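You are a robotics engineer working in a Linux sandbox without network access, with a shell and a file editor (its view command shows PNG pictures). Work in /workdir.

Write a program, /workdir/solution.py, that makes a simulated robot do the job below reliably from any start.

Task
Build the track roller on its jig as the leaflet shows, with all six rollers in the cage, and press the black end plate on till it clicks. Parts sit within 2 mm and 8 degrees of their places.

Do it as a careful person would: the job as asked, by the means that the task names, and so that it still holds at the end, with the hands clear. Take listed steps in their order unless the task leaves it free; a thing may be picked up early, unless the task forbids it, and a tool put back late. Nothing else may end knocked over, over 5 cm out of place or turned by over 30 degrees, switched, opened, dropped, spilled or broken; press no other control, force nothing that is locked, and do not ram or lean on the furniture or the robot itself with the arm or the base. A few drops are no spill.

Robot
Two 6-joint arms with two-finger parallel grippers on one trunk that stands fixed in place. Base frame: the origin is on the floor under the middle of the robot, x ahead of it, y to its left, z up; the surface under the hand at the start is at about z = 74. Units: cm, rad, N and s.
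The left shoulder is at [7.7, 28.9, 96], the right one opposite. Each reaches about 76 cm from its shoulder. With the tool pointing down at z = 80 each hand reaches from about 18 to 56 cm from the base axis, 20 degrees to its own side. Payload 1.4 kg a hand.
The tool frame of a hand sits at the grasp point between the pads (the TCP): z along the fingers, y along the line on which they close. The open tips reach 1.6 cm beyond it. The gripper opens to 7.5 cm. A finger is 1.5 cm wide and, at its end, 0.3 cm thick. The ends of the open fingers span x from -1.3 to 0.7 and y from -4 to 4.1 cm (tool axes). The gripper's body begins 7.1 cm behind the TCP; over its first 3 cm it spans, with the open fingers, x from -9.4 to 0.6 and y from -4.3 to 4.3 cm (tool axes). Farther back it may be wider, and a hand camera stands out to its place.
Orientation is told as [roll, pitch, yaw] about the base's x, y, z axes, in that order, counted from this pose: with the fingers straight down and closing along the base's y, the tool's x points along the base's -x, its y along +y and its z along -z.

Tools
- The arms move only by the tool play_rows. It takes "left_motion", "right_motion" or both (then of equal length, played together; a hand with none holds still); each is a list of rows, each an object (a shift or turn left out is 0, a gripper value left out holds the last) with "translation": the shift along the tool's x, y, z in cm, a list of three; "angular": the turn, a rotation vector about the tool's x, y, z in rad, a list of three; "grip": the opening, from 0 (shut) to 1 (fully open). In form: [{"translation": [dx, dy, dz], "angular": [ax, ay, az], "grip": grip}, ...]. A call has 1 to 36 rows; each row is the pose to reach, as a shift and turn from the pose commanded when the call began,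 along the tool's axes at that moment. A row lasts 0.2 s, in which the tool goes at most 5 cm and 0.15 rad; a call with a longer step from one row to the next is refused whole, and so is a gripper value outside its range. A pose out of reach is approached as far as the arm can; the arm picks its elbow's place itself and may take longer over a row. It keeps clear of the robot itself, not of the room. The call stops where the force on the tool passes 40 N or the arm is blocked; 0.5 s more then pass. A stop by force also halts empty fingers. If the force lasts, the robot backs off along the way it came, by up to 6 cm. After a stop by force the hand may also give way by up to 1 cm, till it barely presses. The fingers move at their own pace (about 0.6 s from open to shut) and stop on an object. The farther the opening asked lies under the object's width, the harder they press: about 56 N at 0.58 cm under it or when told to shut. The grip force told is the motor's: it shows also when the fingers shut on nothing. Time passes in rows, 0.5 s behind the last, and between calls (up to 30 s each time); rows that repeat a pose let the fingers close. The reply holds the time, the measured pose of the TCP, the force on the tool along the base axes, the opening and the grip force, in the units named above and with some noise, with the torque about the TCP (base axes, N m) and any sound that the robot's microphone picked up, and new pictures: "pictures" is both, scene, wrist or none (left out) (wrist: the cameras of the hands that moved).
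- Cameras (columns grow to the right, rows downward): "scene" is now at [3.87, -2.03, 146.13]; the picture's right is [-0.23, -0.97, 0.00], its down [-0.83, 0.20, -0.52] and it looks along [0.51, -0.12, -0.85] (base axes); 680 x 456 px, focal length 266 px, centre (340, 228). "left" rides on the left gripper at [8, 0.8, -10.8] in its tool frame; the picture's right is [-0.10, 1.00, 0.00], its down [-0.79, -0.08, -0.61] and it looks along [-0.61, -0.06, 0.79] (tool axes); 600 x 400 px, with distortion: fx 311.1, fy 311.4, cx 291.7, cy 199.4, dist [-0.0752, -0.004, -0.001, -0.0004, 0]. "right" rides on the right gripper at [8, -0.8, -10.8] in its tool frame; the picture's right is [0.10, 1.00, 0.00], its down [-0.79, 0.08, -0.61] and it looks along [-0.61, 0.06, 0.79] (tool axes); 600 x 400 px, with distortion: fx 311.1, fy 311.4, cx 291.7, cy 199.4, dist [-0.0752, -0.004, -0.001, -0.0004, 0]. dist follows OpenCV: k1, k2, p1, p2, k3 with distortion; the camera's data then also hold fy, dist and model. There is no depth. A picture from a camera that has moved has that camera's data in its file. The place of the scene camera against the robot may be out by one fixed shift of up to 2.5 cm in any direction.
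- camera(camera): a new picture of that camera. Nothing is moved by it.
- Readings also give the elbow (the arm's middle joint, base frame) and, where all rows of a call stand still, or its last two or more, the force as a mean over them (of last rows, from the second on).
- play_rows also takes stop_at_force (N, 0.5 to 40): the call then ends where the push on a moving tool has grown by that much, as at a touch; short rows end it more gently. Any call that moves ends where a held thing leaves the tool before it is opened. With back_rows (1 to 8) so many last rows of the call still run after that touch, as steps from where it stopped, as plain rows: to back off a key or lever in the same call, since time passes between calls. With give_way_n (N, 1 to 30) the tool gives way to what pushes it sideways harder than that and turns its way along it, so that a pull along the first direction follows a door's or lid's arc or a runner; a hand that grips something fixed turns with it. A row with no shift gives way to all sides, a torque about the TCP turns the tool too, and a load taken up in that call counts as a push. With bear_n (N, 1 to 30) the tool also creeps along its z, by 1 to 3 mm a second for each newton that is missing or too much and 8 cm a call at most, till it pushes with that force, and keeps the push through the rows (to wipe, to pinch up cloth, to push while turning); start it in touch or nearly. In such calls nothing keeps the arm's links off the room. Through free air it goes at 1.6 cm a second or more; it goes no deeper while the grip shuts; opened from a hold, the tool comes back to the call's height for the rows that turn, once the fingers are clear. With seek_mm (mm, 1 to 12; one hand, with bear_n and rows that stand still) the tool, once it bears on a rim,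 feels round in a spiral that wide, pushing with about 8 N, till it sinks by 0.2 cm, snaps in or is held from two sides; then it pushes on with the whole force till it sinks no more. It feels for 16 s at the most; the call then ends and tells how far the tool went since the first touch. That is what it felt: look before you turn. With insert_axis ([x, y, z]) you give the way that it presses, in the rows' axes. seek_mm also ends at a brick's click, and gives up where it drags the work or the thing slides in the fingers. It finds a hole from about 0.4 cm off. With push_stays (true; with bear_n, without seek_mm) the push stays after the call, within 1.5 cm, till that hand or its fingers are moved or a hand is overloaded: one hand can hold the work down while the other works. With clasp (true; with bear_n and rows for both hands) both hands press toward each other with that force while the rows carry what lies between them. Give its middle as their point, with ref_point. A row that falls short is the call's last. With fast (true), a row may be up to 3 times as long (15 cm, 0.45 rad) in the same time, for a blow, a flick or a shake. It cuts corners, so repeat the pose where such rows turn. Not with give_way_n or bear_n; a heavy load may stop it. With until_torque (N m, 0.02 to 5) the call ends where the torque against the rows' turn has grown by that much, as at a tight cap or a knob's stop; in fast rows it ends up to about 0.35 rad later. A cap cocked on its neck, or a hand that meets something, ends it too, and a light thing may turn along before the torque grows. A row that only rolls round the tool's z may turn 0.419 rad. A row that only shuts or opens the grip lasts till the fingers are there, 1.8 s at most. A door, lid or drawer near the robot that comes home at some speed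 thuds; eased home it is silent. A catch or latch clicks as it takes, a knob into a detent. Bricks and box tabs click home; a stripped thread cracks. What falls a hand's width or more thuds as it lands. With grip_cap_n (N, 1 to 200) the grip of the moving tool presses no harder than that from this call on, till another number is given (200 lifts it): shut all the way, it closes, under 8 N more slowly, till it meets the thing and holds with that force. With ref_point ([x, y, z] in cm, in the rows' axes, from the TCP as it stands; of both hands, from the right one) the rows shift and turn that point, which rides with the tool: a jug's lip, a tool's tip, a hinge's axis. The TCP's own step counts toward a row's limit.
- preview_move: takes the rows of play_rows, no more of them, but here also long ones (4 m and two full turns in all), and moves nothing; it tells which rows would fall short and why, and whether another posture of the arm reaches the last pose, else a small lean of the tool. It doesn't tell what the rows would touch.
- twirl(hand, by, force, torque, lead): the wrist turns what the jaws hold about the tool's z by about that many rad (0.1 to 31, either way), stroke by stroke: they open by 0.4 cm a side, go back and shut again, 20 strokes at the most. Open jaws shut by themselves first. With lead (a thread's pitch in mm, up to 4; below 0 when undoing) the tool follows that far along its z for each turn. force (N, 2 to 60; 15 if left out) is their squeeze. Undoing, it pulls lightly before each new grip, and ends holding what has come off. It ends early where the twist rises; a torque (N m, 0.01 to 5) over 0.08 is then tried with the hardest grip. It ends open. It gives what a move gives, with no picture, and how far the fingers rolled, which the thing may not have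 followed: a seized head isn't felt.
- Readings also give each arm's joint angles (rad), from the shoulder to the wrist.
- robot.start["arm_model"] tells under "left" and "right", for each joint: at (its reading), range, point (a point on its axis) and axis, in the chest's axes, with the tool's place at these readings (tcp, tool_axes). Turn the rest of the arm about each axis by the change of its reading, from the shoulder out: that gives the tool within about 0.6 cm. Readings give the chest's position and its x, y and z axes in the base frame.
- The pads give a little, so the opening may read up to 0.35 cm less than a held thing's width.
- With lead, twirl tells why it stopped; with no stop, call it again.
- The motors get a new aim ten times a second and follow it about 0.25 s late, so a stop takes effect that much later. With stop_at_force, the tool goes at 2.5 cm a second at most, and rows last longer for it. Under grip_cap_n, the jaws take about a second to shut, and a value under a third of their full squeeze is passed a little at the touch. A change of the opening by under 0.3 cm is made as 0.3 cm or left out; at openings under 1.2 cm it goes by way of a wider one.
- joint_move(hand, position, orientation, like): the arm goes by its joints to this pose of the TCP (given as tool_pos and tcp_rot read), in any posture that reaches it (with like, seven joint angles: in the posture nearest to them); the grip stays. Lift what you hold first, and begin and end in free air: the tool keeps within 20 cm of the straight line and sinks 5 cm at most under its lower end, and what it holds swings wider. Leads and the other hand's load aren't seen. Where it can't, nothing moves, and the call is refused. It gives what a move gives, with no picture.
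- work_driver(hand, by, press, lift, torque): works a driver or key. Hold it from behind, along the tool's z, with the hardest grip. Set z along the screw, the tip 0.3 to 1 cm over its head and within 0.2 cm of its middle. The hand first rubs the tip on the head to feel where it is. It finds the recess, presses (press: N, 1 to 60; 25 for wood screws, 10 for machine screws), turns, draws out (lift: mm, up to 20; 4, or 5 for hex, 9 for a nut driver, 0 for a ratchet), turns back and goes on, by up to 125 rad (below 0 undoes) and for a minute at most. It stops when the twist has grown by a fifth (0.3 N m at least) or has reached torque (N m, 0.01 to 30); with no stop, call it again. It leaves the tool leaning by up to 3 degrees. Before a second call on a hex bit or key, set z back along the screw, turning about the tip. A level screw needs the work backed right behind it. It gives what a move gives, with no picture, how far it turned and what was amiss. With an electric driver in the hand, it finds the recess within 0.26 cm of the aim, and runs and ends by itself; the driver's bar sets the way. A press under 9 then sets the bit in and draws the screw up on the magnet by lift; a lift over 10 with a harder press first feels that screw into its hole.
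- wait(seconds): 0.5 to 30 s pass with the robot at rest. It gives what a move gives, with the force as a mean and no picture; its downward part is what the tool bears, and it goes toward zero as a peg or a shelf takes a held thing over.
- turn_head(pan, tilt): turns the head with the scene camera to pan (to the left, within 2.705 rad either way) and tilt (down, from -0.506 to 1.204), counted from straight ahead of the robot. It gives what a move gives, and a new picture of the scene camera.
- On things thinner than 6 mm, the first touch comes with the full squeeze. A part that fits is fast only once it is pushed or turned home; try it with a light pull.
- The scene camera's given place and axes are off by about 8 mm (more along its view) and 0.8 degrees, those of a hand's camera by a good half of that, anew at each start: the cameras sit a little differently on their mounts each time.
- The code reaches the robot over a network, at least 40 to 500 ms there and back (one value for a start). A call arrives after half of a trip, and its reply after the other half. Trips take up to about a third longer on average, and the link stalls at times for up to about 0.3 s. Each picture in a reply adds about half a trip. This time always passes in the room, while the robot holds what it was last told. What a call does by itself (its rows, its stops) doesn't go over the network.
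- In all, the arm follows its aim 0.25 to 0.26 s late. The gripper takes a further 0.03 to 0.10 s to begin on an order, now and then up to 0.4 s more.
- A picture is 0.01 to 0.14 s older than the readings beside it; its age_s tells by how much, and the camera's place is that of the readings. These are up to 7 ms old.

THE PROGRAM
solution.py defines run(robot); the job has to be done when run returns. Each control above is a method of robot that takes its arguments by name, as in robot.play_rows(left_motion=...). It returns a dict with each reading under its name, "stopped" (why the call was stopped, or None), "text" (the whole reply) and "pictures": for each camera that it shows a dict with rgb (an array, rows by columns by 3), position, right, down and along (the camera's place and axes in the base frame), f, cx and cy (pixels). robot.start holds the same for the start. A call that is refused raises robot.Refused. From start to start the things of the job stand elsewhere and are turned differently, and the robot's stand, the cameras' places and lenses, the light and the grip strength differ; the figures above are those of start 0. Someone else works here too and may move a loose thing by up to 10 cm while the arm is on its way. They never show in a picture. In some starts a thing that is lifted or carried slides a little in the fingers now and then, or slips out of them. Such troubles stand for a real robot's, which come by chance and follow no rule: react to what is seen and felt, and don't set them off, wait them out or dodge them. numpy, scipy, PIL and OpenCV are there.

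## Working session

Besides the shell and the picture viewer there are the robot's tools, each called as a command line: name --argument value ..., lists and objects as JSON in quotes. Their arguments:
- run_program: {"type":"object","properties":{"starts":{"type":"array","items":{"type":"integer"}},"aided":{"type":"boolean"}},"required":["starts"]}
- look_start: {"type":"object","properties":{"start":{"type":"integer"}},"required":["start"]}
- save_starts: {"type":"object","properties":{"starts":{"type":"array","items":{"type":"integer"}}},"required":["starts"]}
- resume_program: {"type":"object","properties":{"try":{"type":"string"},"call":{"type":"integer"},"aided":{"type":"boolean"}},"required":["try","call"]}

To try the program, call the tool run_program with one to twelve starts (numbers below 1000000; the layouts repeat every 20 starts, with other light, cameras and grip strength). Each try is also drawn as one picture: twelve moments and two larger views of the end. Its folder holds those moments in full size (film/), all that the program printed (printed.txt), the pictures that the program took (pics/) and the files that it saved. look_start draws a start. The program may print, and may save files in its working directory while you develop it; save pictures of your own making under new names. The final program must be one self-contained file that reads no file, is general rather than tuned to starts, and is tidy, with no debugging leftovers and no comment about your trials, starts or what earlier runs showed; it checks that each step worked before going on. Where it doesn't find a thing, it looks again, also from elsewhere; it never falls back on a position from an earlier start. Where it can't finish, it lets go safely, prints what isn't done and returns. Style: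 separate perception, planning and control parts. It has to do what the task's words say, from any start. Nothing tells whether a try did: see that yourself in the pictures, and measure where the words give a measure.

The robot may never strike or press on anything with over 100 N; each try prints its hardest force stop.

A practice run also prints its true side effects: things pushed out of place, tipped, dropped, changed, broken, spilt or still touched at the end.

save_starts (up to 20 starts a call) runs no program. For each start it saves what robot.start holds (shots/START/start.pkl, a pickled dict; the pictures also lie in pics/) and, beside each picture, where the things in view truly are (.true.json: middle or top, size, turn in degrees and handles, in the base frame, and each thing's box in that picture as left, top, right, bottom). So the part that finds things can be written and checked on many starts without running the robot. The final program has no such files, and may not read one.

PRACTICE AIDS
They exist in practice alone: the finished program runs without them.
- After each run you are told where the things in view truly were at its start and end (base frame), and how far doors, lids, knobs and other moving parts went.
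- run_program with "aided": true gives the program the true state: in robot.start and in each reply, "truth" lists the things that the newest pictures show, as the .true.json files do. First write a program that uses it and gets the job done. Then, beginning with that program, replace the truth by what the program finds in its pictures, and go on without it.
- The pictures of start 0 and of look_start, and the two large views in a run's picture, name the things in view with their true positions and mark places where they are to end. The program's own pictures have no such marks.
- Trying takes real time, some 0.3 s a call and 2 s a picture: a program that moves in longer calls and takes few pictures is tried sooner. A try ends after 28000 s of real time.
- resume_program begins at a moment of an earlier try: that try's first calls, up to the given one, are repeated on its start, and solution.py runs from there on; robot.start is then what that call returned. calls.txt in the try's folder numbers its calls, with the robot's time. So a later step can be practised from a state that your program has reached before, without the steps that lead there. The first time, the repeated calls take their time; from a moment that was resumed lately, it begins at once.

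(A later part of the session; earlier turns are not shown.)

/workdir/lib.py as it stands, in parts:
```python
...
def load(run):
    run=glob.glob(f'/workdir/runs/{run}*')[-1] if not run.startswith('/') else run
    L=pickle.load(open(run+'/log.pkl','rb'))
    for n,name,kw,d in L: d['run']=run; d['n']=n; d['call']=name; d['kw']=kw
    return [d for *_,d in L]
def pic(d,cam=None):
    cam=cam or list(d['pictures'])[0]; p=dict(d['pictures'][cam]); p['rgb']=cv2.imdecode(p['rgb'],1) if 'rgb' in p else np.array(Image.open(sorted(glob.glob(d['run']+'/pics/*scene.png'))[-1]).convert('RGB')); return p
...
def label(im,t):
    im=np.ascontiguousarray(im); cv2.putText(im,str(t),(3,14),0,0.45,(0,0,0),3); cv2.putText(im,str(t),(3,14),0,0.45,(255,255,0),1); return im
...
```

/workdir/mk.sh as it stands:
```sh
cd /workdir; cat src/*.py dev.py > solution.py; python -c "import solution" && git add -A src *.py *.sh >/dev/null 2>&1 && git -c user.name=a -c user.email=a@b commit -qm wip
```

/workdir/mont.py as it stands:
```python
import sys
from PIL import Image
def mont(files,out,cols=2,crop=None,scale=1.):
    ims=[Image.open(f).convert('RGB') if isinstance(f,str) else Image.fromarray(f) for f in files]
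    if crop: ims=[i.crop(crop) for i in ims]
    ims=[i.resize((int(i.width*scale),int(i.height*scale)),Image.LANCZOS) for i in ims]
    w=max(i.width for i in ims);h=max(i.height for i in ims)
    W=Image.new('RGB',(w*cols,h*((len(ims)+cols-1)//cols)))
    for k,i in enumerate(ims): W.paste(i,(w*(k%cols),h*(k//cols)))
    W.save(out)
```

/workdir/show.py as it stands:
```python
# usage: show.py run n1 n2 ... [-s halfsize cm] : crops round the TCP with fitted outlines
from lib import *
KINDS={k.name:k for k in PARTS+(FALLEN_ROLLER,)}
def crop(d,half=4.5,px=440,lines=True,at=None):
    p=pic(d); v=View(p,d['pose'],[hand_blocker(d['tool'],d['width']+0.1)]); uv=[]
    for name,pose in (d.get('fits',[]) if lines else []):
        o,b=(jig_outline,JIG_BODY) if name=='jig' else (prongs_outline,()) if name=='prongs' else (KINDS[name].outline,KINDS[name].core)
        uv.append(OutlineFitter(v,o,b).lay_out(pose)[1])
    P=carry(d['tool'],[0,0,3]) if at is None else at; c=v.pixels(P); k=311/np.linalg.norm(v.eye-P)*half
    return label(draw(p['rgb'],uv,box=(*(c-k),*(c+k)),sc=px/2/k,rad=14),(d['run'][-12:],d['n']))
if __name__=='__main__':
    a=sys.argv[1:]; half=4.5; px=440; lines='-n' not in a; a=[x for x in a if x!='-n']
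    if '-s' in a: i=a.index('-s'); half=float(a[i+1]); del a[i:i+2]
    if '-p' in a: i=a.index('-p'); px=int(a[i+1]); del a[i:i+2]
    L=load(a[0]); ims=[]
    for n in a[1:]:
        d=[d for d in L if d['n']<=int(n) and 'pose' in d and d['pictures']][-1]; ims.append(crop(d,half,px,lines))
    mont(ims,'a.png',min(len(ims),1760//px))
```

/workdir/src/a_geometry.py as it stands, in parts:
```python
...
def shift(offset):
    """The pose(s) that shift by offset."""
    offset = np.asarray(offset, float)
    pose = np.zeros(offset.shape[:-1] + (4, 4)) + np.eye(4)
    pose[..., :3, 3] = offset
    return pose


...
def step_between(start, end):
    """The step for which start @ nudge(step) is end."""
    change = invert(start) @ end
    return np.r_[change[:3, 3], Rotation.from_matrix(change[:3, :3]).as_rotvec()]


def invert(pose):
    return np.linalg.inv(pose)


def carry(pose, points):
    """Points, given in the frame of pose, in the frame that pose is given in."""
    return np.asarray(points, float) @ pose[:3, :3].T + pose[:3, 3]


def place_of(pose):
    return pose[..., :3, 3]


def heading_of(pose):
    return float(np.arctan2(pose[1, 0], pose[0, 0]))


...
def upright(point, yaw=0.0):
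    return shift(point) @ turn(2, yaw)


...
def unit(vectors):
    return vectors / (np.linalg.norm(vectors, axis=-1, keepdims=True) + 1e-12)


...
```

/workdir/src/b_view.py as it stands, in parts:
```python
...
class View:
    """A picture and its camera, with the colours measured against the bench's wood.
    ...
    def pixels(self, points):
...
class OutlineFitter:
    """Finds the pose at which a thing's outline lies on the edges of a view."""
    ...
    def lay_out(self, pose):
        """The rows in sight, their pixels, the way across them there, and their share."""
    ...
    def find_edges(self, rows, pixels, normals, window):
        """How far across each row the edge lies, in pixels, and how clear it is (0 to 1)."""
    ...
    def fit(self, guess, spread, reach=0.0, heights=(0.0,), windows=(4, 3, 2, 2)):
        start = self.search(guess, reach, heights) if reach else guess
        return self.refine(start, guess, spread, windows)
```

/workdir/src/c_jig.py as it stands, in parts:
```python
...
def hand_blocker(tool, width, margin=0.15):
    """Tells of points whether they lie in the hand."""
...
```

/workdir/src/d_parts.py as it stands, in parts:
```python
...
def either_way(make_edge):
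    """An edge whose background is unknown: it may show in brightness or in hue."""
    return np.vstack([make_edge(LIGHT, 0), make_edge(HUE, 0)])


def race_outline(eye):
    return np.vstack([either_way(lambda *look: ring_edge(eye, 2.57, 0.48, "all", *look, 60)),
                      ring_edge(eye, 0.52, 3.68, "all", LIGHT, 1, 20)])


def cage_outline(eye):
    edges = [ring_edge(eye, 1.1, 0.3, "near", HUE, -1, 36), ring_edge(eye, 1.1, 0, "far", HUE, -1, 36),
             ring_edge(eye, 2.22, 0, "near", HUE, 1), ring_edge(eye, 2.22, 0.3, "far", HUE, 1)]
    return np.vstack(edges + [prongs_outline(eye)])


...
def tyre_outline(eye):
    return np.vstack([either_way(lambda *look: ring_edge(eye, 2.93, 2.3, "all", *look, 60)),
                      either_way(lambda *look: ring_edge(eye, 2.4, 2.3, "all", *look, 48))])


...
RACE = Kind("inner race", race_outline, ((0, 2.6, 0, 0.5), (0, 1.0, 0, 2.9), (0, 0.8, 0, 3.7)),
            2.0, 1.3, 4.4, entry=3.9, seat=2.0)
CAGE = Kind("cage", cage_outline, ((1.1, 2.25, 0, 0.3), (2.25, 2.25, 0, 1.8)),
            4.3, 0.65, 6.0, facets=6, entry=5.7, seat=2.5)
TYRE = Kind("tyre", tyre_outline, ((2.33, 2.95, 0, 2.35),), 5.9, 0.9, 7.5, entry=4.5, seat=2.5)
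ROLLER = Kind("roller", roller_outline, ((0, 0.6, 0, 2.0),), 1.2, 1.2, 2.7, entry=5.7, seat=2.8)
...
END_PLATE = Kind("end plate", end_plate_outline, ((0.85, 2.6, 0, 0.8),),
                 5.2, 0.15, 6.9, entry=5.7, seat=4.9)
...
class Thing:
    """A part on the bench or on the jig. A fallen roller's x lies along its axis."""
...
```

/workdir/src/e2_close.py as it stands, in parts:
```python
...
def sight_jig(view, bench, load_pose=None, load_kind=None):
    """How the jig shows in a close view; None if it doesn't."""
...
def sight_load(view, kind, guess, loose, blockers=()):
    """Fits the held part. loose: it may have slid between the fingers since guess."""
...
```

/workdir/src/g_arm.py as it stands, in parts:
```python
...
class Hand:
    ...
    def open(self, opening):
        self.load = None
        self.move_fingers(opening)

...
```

View /workdir/a.png

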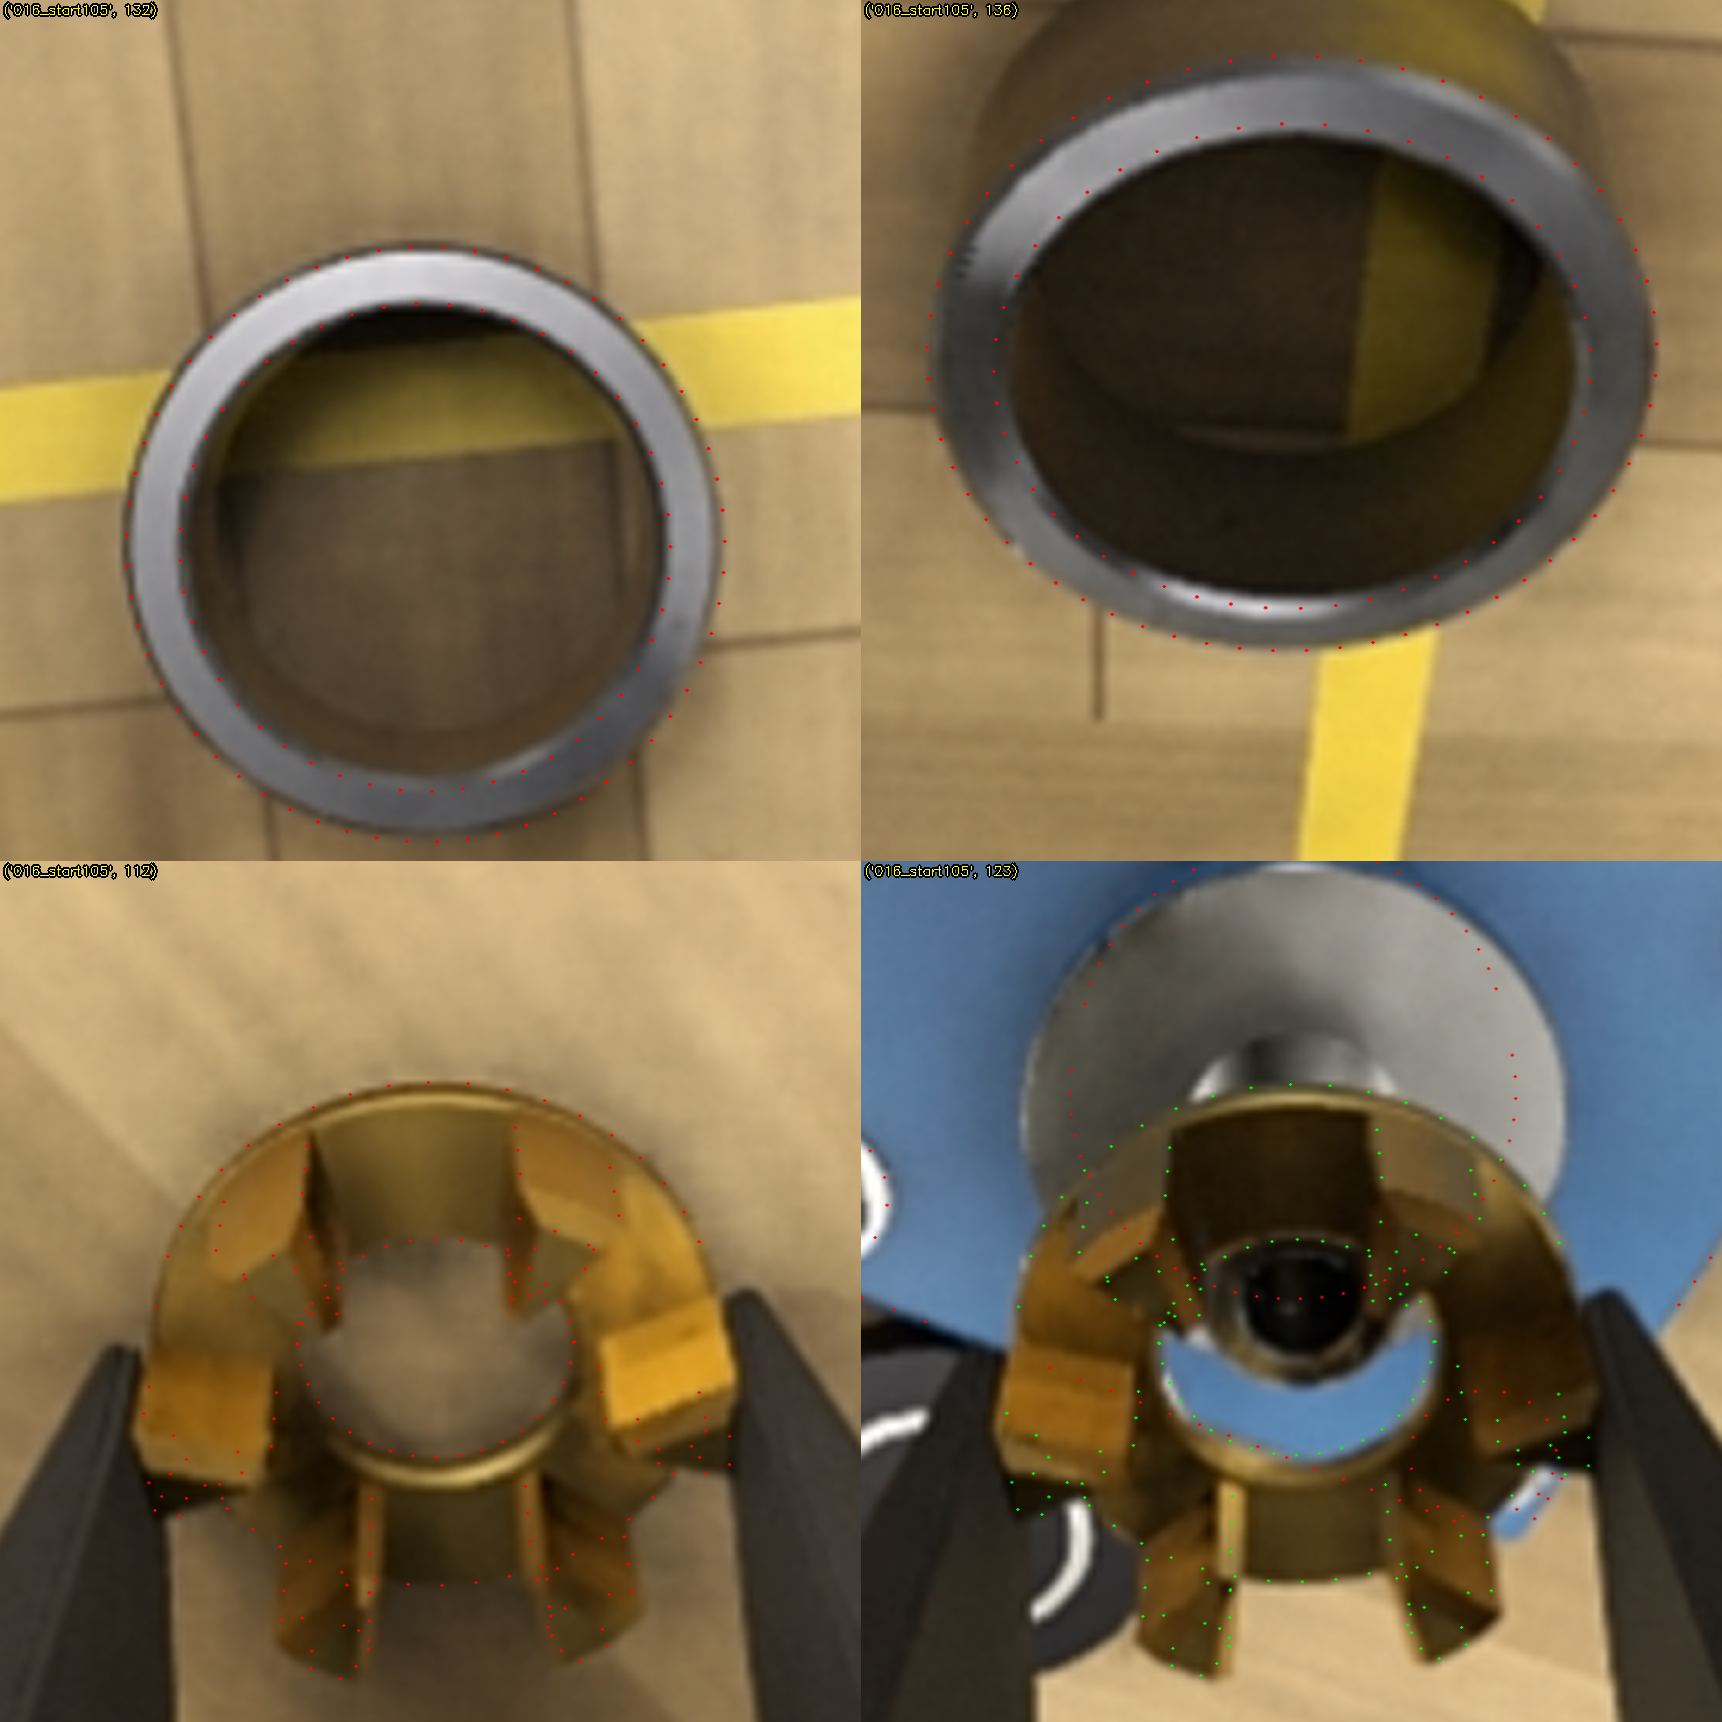

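```bash
cd /workdir && cat > t16.py <<'EOF'
from lib import *
H=pickle.load(open('H.pkl','rb'))
def study(kind,samples,zs=.01):
    out=[];res={}
    for v,g in samples:
        F=OutlineFitter(v,kind.outline,kind.core)
        f=F.fit(g,[1,1,zs,.003,.003,.1 if kind is CAGE else 1e-4],0.8,windows=(3,2,2,2)); f2=F.fit(f.pose,[1,1,1,.003,.003,1e-4],0,windows=(2,2,2))
        eye=carry(invert(f.pose),v.eye); u=unit(eye*[1,1,0]); dd=step_between(g,f.pose)
        out.append(np.r_[f.support,10*dd[:3]@u,10*step_between(g,f2.pose)[2]])
        rows,px,n,_=F.lay_out(f.pose); off,cl=F.find_edges(rows,px,n,2)
        sc=np.abs(((v.pixels(carry(f.pose,rows[:,:3]+0.01*rows[:,6:9]))-px)*n).sum(1))/0.01
        for r,o,c,k in zip(rows,off,cl,sc):
            a=u@r[6:9]; res.setdefault((float(round(np.hypot(*r[:2]),2)),float(r[2].round(2)),'LCH'[int(r[9])]),{}).setdefault('near' if a>0.5 else 'far' if a<-.5 else 'side',[]).append((10*o/k,c))
    out=np.array(out); print(kind.name,len(out),'support',np.sort(out[:,0]).round(2)[:4],'mean',out.mean(0).round(2),'std',out.std(0).round(2))
    for k,d in sorted(res.items()):
        o=[]
        for w in('near','side','far'):
            if w in d:
                a=np.array(d[w]); g=a[a[:,1]>0.8,0]
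                if len(g)>5: o.append('%s c%.2f %+.2f~%.2f'%(w,a[:,1].mean(),np.median(g),np.median(np.abs(g-np.median(g)))))
        if kind is not CAGE or k[1]<0.31: print('    ',k,'  '.join(o))
KN={'flanged inner race':RACE,'brass cage':CAGE,'steel tyre':TYRE,'black end plate':END_PLATE,'bearing roller':ROLLER}
if __name__=='__main__':
  for name,kind in KN.items():
    study(kind,[(View(h['p'],h['view'].pose,[hand_blocker(h['tool'],7.5)]),upright(h['foot'],h['yaw'])) for h in H if h['name']==name])
EOF
sed -i 's/ring_edge(eye, 2.93, 2.3,/ring_edge(eye, 2.9, 2.31,/; s/ring_edge(eye, 2.4, 2.3,/ring_edge(eye, 2.34, 2.3,/; s/ring_edge(eye, 0.52, 3.68/ring_edge(eye, 0.5, 3.66/' src/d_parts.py; python t16.py
```

```text
inner race 12 support [0.65 0.68 0.69 0.71] mean [0.81 0.33 0.63] std [0.1  1.95 1.41]
     (0.5, 3.66, 'L') near c0.99 -0.12~0.14  side c1.00 -0.11~0.20  far c1.00 -0.23~0.22
     (2.57, 0.48, 'H') near c0.96 +0.25~0.16  side c0.97 +0.12~0.15  far c0.97 +0.44~0.31
     (2.57, 0.48, 'L') near c0.96 -0.07~0.18  side c0.94 -0.12~0.22  far c0.95 +0.09~0.26
cage 13 support [0.49 0.49 0.51 0.57] mean [0.59 0.38 2.1 ] std [0.06 1.79 1.43]
     (1.1, 0.0, 'H') side c1.00 -0.08~0.26  far c1.00 +0.07~0.22
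     (1.1, 0.3, 'H') near c0.88 -0.25~0.25  side c0.98 -0.24~0.22
     (2.22, 0.0, 'H') near c1.00 +0.20~0.19  side c1.00 +0.10~0.24
     (2.22, 0.3, 'H') side c0.89 +0.44~0.38  far c0.77 +0.67~0.61
tyre 11 support [0.46 0.54 0.55 0.55] mean [ 0.59  0.8  -1.32] std [0.06 2.08 1.42]
     (2.34, 2.3, 'H') near c1.00 -0.45~0.22  side c1.00 -0.59~0.32  far c1.00 -0.78~0.22
     (2.34, 2.3, 'L') near c0.98 -0.06~0.21  side c0.99 +0.40~0.32  far c0.99 -0.09~0.52
     (2.9, 2.31, 'H') near c1.00 +0.05~0.33  side c1.00 -0.43~0.40  far c1.00 -0.17~0.55
     (2.9, 2.31, 'L') near c0.93 -0.10~0.35  side c0.99 -0.07~0.19  far c0.92 +0.02~0.28
end plate 13 support [0.89 0.93 0.94 0.94] mean [ 0.97  0.38 -0.89] std [0.03 1.29 0.88]
     (1.5, 0.8, 'L') near c1.00 -0.26~0.08  side c1.00 -0.27~0.10  far c1.00 -0.31~0.13
     (1.7, 0.8, 'L') near c1.00 +0.12~0.06  side c1.00 +0.11~0.08  far c1.00 +0.20~0.12
     (2.58, 0.02, 'L') near c0.96 -0.12~0.11  side c1.00 -0.15~0.11
     (2.58, 0.78, 'L') side c1.00 -0.03~0.15  far c1.00 -0.28~0.17
roller 67 support [0.46 0.48 0.48 0.5 ] mean [0.66 0.89 0.16] std [0.11 2.03 4.39]
     (0.57, 1.95, 'H') near c0.99 +0.10~0.23  side c0.99 -0.00~0.28  far c0.99 -0.02~0.45
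     (0.57, 1.95, 'L') near c0.99 -0.13~0.39  side c0.99 -0.34~0.38  far c0.97 +0.02~0.21
```

```bash
cd /workdir && sed -i 's/return np.vstack(\[make_edge(LIGHT, 0), make_edge(HUE, 0)\])/return np.vstack([make_edge(LIGHT, 0), make_edge(COOL, 0)])/' src/d_parts.py; sed -i '/^def cage_outline/,/return/s/HUE/COOL/g' src/d_parts.py; python t16.py | grep -v "^     (1.[57]\|2.58"
```

```text
inner race 12 support [0.61 0.69 0.81 0.85] mean [ 0.85  0.24 -0.17] std [0.1  1.92 1.39]
     (0.5, 3.66, 'L') near c0.99 -0.06~0.13  side c1.00 -0.14~0.22  far c1.00 -0.33~0.25
     (2.57, 0.48, 'C') near c0.96 +0.07~0.11  side c0.97 -0.03~0.14  far c0.96 +0.12~0.26
     (2.57, 0.48, 'L') near c0.95 -0.01~0.14  side c0.94 -0.08~0.18  far c0.96 +0.06~0.24
cage 13 support [0.47 0.48 0.53 0.57] mean [0.6  0.44 2.25] std [0.07 1.73 1.34]
     (1.1, 0.0, 'C') side c1.00 -0.09~0.19  far c1.00 +0.11~0.24
     (1.1, 0.3, 'C') near c0.87 -0.26~0.23  side c1.00 -0.24~0.25
     (2.22, 0.0, 'C') near c1.00 +0.20~0.13  side c1.00 +0.19~0.14
     (2.22, 0.3, 'C') side c0.86 +0.48~0.31  far c0.68 +0.57~0.56
tyre 11 support [0.55 0.57 0.57 0.63] mean [ 0.64  0.74 -0.8 ] std [0.05 2.19 1.19]
     (2.34, 2.3, 'C') near c1.00 -0.12~0.12  side c1.00 +0.09~0.28  far c1.00 -0.32~0.26
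     (2.34, 2.3, 'L') near c0.98 -0.05~0.15  side c1.00 +0.41~0.26  far c1.00 -0.20~0.43
     (2.9, 2.31, 'C') near c1.00 -0.05~0.46  side c1.00 -0.69~0.26  far c1.00 -0.22~0.52
     (2.9, 2.31, 'L') near c0.92 -0.06~0.36  side c0.99 +0.00~0.19  far c0.91 +0.06~0.22
end plate 13 support [0.89 0.93 0.94 0.94] mean [ 0.97  0.38 -0.89] std [0.03 1.29 0.88]
roller 67 support [0.44 0.5  0.52 0.52] mean [ 0.65  0.81 -2.11] std [0.11 2.03 5.55]
     (0.57, 1.95, 'C') near c1.00 -0.02~0.18  side c0.98 -0.06~0.35  far c0.99 -0.09~0.39
     (0.57, 1.95, 'L') near c0.99 -0.09~0.36  side c0.99 -0.34~0.39  far c0.97 +0.00~0.17
```

```bash
cd /workdir && sed -i 's/ring_edge(eye, 2.9, 2.31,/ring_edge(eye, 2.89, 2.32,/; s/ring_edge(eye, 2.34, 2.3,/ring_edge(eye, 2.34, 2.29,/; s/ring_edge(eye, 2.22, 0, "near"/ring_edge(eye, 2.24, 0, "near"/; s/ring_edge(eye, 2.22, 0.3, "far"/ring_edge(eye, 2.24, 0.28, "far"/; s/ring_edge(eye, 0.5, 3.66/ring_edge(eye, 0.49, 3.65/' src/d_parts.py; sed -i 's/LEAST_SUPPORT = .*/LEAST_SUPPORT = {RACE: 0.45, CAGE: 0.35, TYRE: 0.35, ROLLER: 0.3, END_PLATE: 0.6}/' src/e2_close.py; sh mk.sh
```

```text
(no output)
```

run_program --starts '[105]' --aided true

```text
start 105: the program ran to its end; ended at 1214 s after 441 calls; force stops 0; side effects: none; picture: runs/017_start105/film.png
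truly, at the start (base frame, cm): flanged inner race middle [29.8, 15.5, 75.8], turned 60.0 degrees; brass cage middle [51.2, 12.9, 74.9], turned 57.0 degrees; steel tyre middle [39.9, 27.2, 75.2], turned -58.0 degrees; bearing roller middle [26.6, -2.7, 75.0], turned 120.0 degrees; bearing roller middle [26.1, 7.1, 75.0], turned -175.0 degrees; bearing roller middle [59.1, -4.8, 75.0], turned 134.0 degrees; bearing roller middle [57.8, -10.6, 75.0], turned -77.0 degrees; bearing roller middle [50.5, -4.7, 75.0], turned -139.0 degrees; bearing roller middle [41.1, 17.6, 75.0], turned 157.0 degrees; black end plate middle [51.0, 2.3, 74.4], turned 7.0 degrees; green hose plug middle [33.9, 38.9, 74.7], turned -180.0 degrees; red steel type middle [44.9, -29.7, 77.0], turned 0.0 degrees; blue hose plug middle [42.9, 36.4, 74.7], turned -180.0 degrees; blue steel type middle [44.9, -56.3, 77.0], turned 0.0 degrees; green steel type middle [44.9, -25.3, 77.0], turned -90.0 degrees; white steel type middle [49.7, -29.7, 77.0], turned -180.0 degrees
truly, at the end (base frame, cm): flanged inner race middle [43.8, 3.5, 77.8], turned 100.0 degrees; brass cage middle [43.9, 3.6, 77.4], turned -149.0 degrees; steel tyre middle [43.9, 3.6, 77.7], turned -37.0 degrees; bearing roller middle [45.3, 2.8, 77.8], turned 140.0 degrees; bearing roller middle [43.8, 5.3, 77.8], turned 165.0 degrees; bearing roller middle [59.1, -4.8, 75.0], turned 134.0 degrees; bearing roller middle [42.4, 2.7, 77.8], turned -136.0 degrees; bearing roller middle [42.4, 4.4, 77.8], turned 138.0 degrees; black end plate middle [51.0, 2.3, 74.4], turned 7.0 degrees; roller block middle [42.3, -10.0, 74.6], turned -90.0 degrees; green steel type middle [44.9, -25.3, 77.0], turned -90.0 degrees; red steel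 type middle [44.9, -29.7, 77.0], turned 0.0 degrees; type block middle [47.3, -27.5, 75.1], turned -90.0 degrees; purple steel type middle [49.7, -25.3, 77.0], turned -90.0 degrees; white steel type middle [49.7, -29.7, 77.0], turned -180.0 degrees; green hose plug middle [33.9, 38.9, 74.7], turned -180.0 degrees
Not done: no roller is to be found
```

```bash
cd /workdir && sed -n '/TAKE tyre/,$p' runs/017*/dbg.txt | grep -v "recognise\|locate" | cut -c1-900
```

```text
169 TAKE tyre [41.3 26.4 74.0] left 1.10 [10.0 8.0] [30.0 8.0]
173   off [0.2 -0.6 1.0]
175   shut 5.82 [1.0 -0.1 0.3]
176 load 0.55 0.94 [-0.9 0.2 -0.3 0.0 0.1 -0.0]
180 jig 0.81 0.66 [0.0 0.2 -0.6 -0.0 0.0 0.1]
180 load 0.59 0.96 [0.9 0.2 0.9 -0.3 0.3 -0.0]
180   off [1.4 -1.4 33.3]
184 jig 0.86 0.69 [-0.3 0.0 -0.6 -0.1 -0.1 -0.0]
184 load 0.60 0.94 [-0.2 -0.4 0.2 0.2 0.1 0.0]
184   off [-0.2 -0.7 25.3]
188 jig 0.85 0.69 [-0.4 0.3 -0.4 -0.0 -0.0 0.1]
188 load 0.57 0.94 [-0.2 0.1 0.2 0.1 0.1 -0.0]
188   off [0.0 0.1 25.1]
189   in [-0.5 -0.5 2.5] [0.50 0.10 3.30]
198 TAKE roller [52.2 -5.7 74.0] right 2.80 [30.0 22.0] [30.0 22.0]
202   off [5.0 4.4 10.8]
204   off [0.5 -0.1 0.8]
206   shut 1.05 [-0.0 0.2 -0.1]
207 load 0.30 0.50 [-0.0 0.1 -0.0 -0.0 0.0 -0.0]
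211 jig 0.87 0.61 [0.0 0.4 -1.1 0.1 -0.0 -0.1]
211 load 0.58 0.50 [1.1 0.0 -0.2 -0.0 0.2 -0.0]
211   off [-0.1 -4.8 32.6]
215 jig 0.87 0.65 [-0.1 0.4 -1.0 -0.0 0.0 -0.2]
215 load 0.57 0.58 [-0.4 0.6 -0.1 -0.0 0.0 -0.0]
215   off [-0.4 0.8 21.2]
220 jig 0.86 0.64 [0.1 0.1 -0.8 0.1 -0.0 -0.1]
220 load 0.64 0.58 [0.2 -0.0 0.0 0.0 0.0 -0.0]
220   off [0.9 0.1 23.6]
224 jig 0.88 0.65 [0.2 0.1 -0.7 0.1 -0.0 -0.2]
224 load 0.57 0.58 [-0.2 0.2 -0.0 -0.0 0.0 -0.0]
224   off [-0.8 0.4 21.5]
227 jig 0.86 0.64 [0.3 0.2 -1.0 0.2 0.0 -0.2]
227 load 0.61 0.58 [-0.0 0.1 -0.0 -0.0 0.0 -0.0]
227   off [0.0 0.5 22.8]
228   in [-0.5 0.7 11.0] [-1.90 -1.30 9.60]
233 jig 0.90 0.56 [0.4 0.2 -0.8 0.1 0.1 -0.1]
233 load 0.60 0.58 [0.3 -0.1 -0.1 0.0 0.1 0.0]
233   off [2.0 1.2 37.2]
236 jig 0.86 0.64 [0.2 0.2 -0.7 0.1 -0.1 -0.1]
236 load 0.57 0.58 [-0.3 0.2 -0.1 -0.0 0.0 -0.0]
236   off [0.2 -0.1 21.6]
237   in [-1.5 -0.9 -1.2] [0.80 -0.50 0.80]
246 TAKE roller [42.6 16.6 74.0] left 2.50 [350.0 15.0] [330.0 15.0]
250   off [3.3 0.1 2.6]
253   off [-1.0 0.3 0.4]
255   shut 1.05 [0.6 0.1 0.4]
256 load 0.59 0.50 [-0.7 0.1 -0.0 -0.0 -0.0 -0.0]
260 jig 0.89 0.58 [0.1 0.3 -0.9 -0.0 0.1 -0.0]
260 load 0.60 0.50 [-0.4 0.0 0.3 -0.0 -0.1 0.0]
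260   off [1.5 -0.6 31.1]
263 jig 0.91 0.61 [-0.1 0.0 -0.7 -0.0 0.1 -0.1]
263 load 0.38 0.58 [0.4 0.4 0.0 -0.0 -0.0 -0.0]
263   off [1.2 0.6 23.3]
268 jig 0.89 0.62 [-0.1 -0.1 -0.8 -0.0 0.1 0.0]
268 load 0.52 0.58 [1.3 -0.3 0.1 0.0 0.0 0.0]
268   off [1.1 0.4 22.4]
270 jig 0.89 0.62 [-0.2 -0.2 -0.9 -0.1 0.1 -0.0]
270 load 0.59 0.50 [-0.0 -0.1 0.0 0.0 -0.0 -0.0]
270   off [0.3 0.3 22.8]
271   in [-0.1 1.1 -0.1] [-0.10 -0.60 1.60]
279 TAKE roller [27.4 5.9 74.0] left 2.60 [290.0 15.0] [270.0 15.0]
283   off [-1.3 0.1 -0.8]
285   off [0.2 0.4 -0.5]
287   shut 1.05 [0.1 0.3 -0.9]
288 load 0.79 0.50 [-0.4 0.1 -0.0 0.0 -0.0 0.0]
292 jig 0.94 0.64 [-0.2 0.0 0.0 -0.0 -0.0 -0.1]
292 load 0.61 0.58 [-0.1 0.1 0.6 -0.0 -0.2 -0.0]
292   off [2.7 2.0 29.4]
297 jig 0.96 0.63 [-0.2 0.0 -0.1 -0.1 0.1 -0.1]
297 load 0.64 0.58 [1.4 0.0 0.1 -0.0 0.0 -0.0]
297   off [1.0 -1.0 21.9]
299 jig 0.95 0.64 [-0.3 0.1 -0.1 -0.1 0.0 -0.2]
299 load 0.63 0.58 [0.0 -0.0 0.0 -0.0 0.0 0.0]
299   off [0.2 -0.3 23.1]
300   in [0.0 -0.2 0.0] [0.40 1.30 -0.10]
316 TAKE roller [30.1 -9.3 74.0] left 2.60 [310.0 15.0] [330.0 15.0]
320   off [-0.6 -3.5 6.8]
324   off [0.7 -0.2 0.1]
326   shut 1.05 [1.2 -0.6 -0.6]
327 load 0.50 0.50 [-0.2 -0.1 -0.0 0.0 0.0 -0.0]
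331 jig 0.86 0.36 [-0.2 0.5 -0.4 -0.1 0.1 0.1]
331 load 0.76 0.58 [-0.9 0.2 0.4 -0.1 -0.2 -0.0]
331   off [2.0 -2.4 30.6]
334 jig 0.86 0.36 [-0.3 0.6 -0.3 -0.2 0.1 0.2]
334 load 0.61 0.58 [-0.1 0.2 0.0 -0.0 -0.0 0.0]
334   off [-0.1 -0.1 22.4]
335   in [0.6 -0.2 0.3] [0.50 -0.30 0.00]
344 TAKE roller [59.6 -11.7 74.0] right 3.10 [20.0 29.0] [40.0 29.0]
348   off [9.2 3.5 13.4]
352   off [1.6 -0.4 -1.1]
356   off [0.4 -0.0 -0.6]
358   shut 1.05 [0.9 0.2 -0.6]
359 load 0.73 0.50 [0.1 -0.1 0.0 0.0 0.0 0.0]
363 jig 0.81 0.32 [-0.3 0.2 -1.0 0.2 -0.1 -0.2]
363 load 0.51 0.58 [0.4 -0.1 -0.2 0.0 -0.0 0.0]
363   off [-1.3 -1.5 35.5]
366 jig 0.85 0.40 [-0.3 0.3 -1.2 0.2 -0.1 -0.1]
366 load 0.61 0.58 [-0.0 -0.2 -0.1 0.0 0.0 0.0]
366   off [-0.2 -0.2 22.9]
367   in [4.1 4.1 11.7] [-0.90 -1.80 5.70]
372 jig 0.80 0.25 [-0.2 0.8 -1.0 0.1 -0.0 -0.1]
372 load 0.68 0.58 [0.1 0.1 0.1 -0.0 -0.0 -0.0]
372   off [1.9 -0.7 39.1]
378 jig 0.84 0.40 [-0.1 0.5 -1.0 0.2 -0.0 -0.1]
378 load 0.54 0.58 [-0.1 -0.2 -0.1 -0.0 0.0 -0.0]
378   off [-0.3 0.0 22.2]
379   in [4.4 4.7 11.5] [-0.60 -0.90 4.80]
384 jig 0.79 0.25 [-0.2 0.3 -0.9 0.1 -0.0 -0.2]
384 load 0.64 0.58 [0.3 0.1 -0.1 -0.0 0.1 -0.0]
384   off [1.1 -0.2 38.7]
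387 jig 0.84 0.41 [-0.2 0.3 -1.0 0.2 -0.0 -0.2]
387 load 0.54 0.58 [-0.0 0.0 -0.0 -0.0 0.0 -0.0]
387   off [-0.0 0.2 21.4]
388   in [-0.8 -0.4 10.9] [-2.70 -2.20 8.50]
```

```bash
cd /workdir && python show.py 017 227 229 236 238 366 368 387 389 -s 3.6; grep -n "recognise\|locate" runs/017*/dbg.txt | tail -22 | cut -d: -f2- | cut -c1-110 | paste - -
```

```text
312 recognise roller []	316 recognise roller [[0.54 [0.0 0.0 0.0]]]
316 locate roller 0.63 1.00 [-0.1 -0.1 -0.0 0.0]	320 locate roller 0.69 1.00 [0.2 0.1 -0.0 -0.0]
324 locate roller 0.67 1.00 [-0.0 -0.0 -0.0 0.0]	344 recognise roller [[0.91 [0.2 -0.2 0.0]]]
344 locate roller 0.77 1.00 [-0.0 0.1 -0.0 0.0]	348 locate roller 0.66 1.00 [-0.5 0.0 0.0 -0.0]
352 locate roller 0.78 1.00 [-0.1 0.0 0.0 0.0]	356 locate roller 0.78 1.00 [0.0 -0.0 0.0 0.0]
397 recognise roller []	401 recognise roller []
405 recognise roller []	409 recognise roller []
413 recognise roller []	417 recognise roller []
421 recognise roller []	425 recognise roller []
429 recognise roller []	433 recognise roller []
437 recognise roller []	441 recognise roller []
```

View /workdir/a.png

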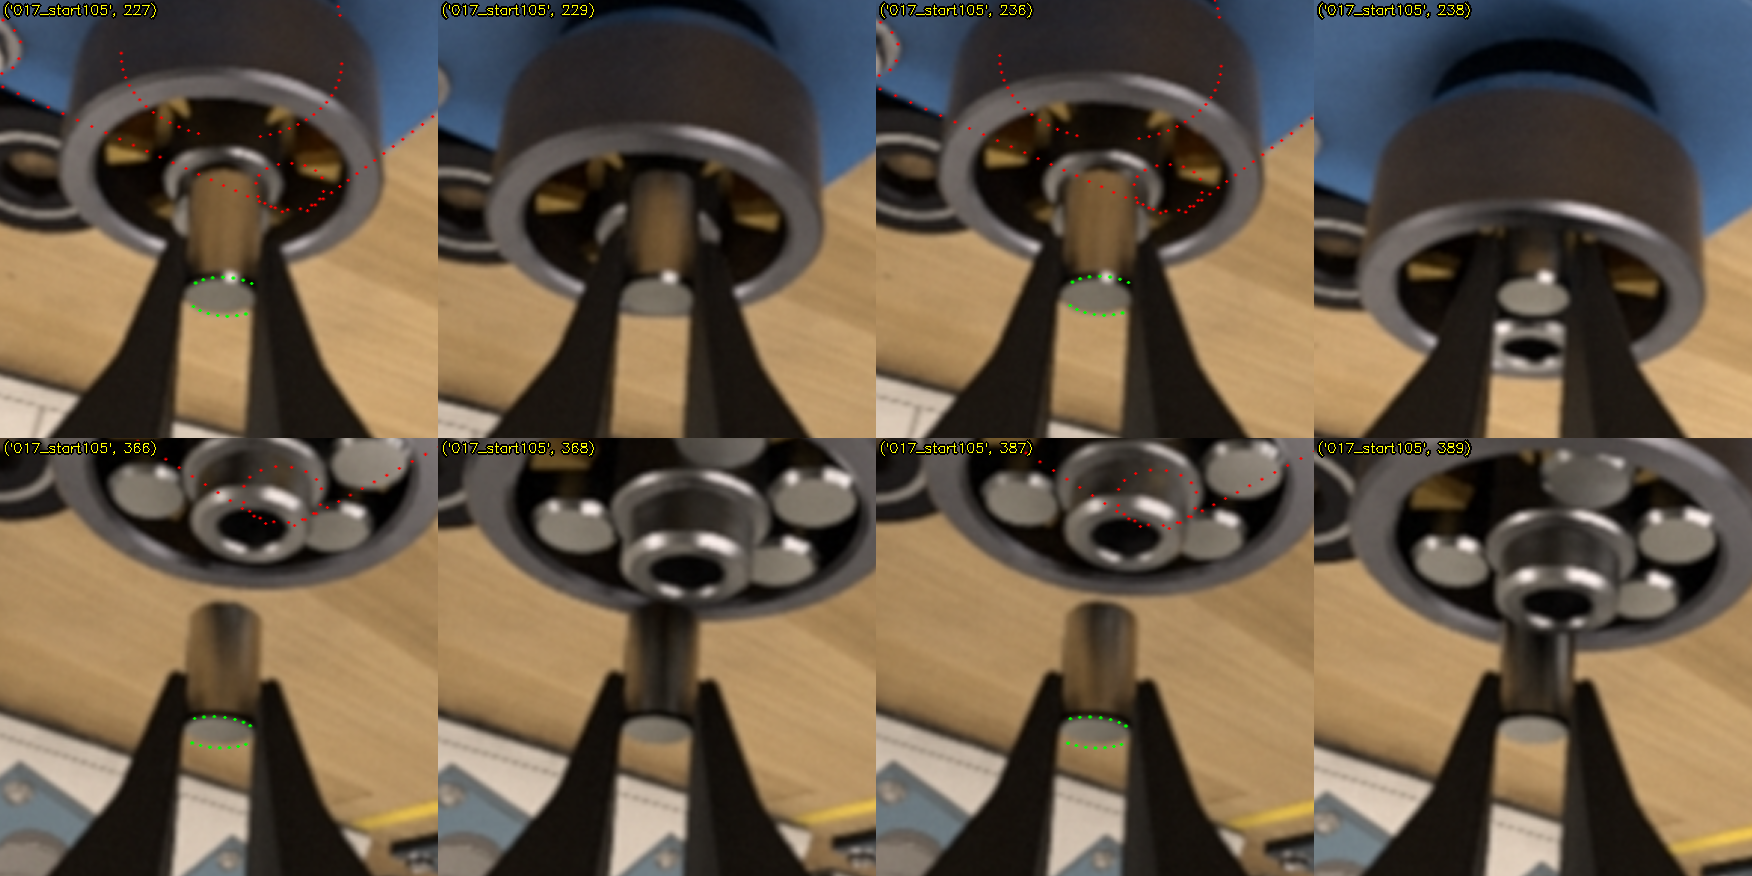

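```bash
cd /workdir && cat > t17.py <<'EOF'
from lib import *
L=load('017'); D={d['n']:d for d in L}
J=None
class B: pass
fj=[p for n,p in D[227]['fits'] if n=='jig'][0]; jig=upright(np.r_[fj[:2,3],74],heading_of(fj))
b=B(); b.jig=jig; b.built=[Thing(RACE,jig@shift(2*Z)),Thing(TYRE,jig@shift(2.5*Z))]
for n in (229,368,380,389):
    d=D[n]; v=View(pic(d),d['pose'],[hand_blocker(d['tool'],1.2)]); P=d['tool']@d['load'][1]
    f=sight_jig(v,b,P,ROLLER); g=sight_load(v,ROLLER,P,False)
    loc=place_of(invert(f.pose)@g.pose); print(n,f.support,f.seen,'bottom',loc,np.hypot(*loc[:2]),'z doubt',np.sqrt(np.diag(f.doubt))*10)
ims=[label(pic(D[n])['rgb'],n) for n in (397,401,405,312)]
mont(ims,'a.png',2)
EOF
python t17.py
```

```text
229 0.8610946939481015 0.6622807017543859 bottom [-1.372 -0.782  5.07 ] 1.5789785102054925 z doubt [0.201 0.113 0.211 0.033 0.033 0.02 ]
368 0.8138939754760011 0.41228070175438597 bottom [1.965 1.315 5.175] 2.3643343489171404 z doubt [0.13  0.122 0.171 0.037 0.041 0.031]
380 0.8115353991908412 0.40789473684210525 bottom [2.029 1.411 5.182] 2.4711662044760887 z doubt [0.131 0.137 0.18  0.039 0.042 0.032]
389 0.8275304656402737 0.4473684210526316 bottom [1.321 0.773 5.086] 1.5301960528481593 z doubt [0.136 0.12  0.175 0.038 0.042 0.033]
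```

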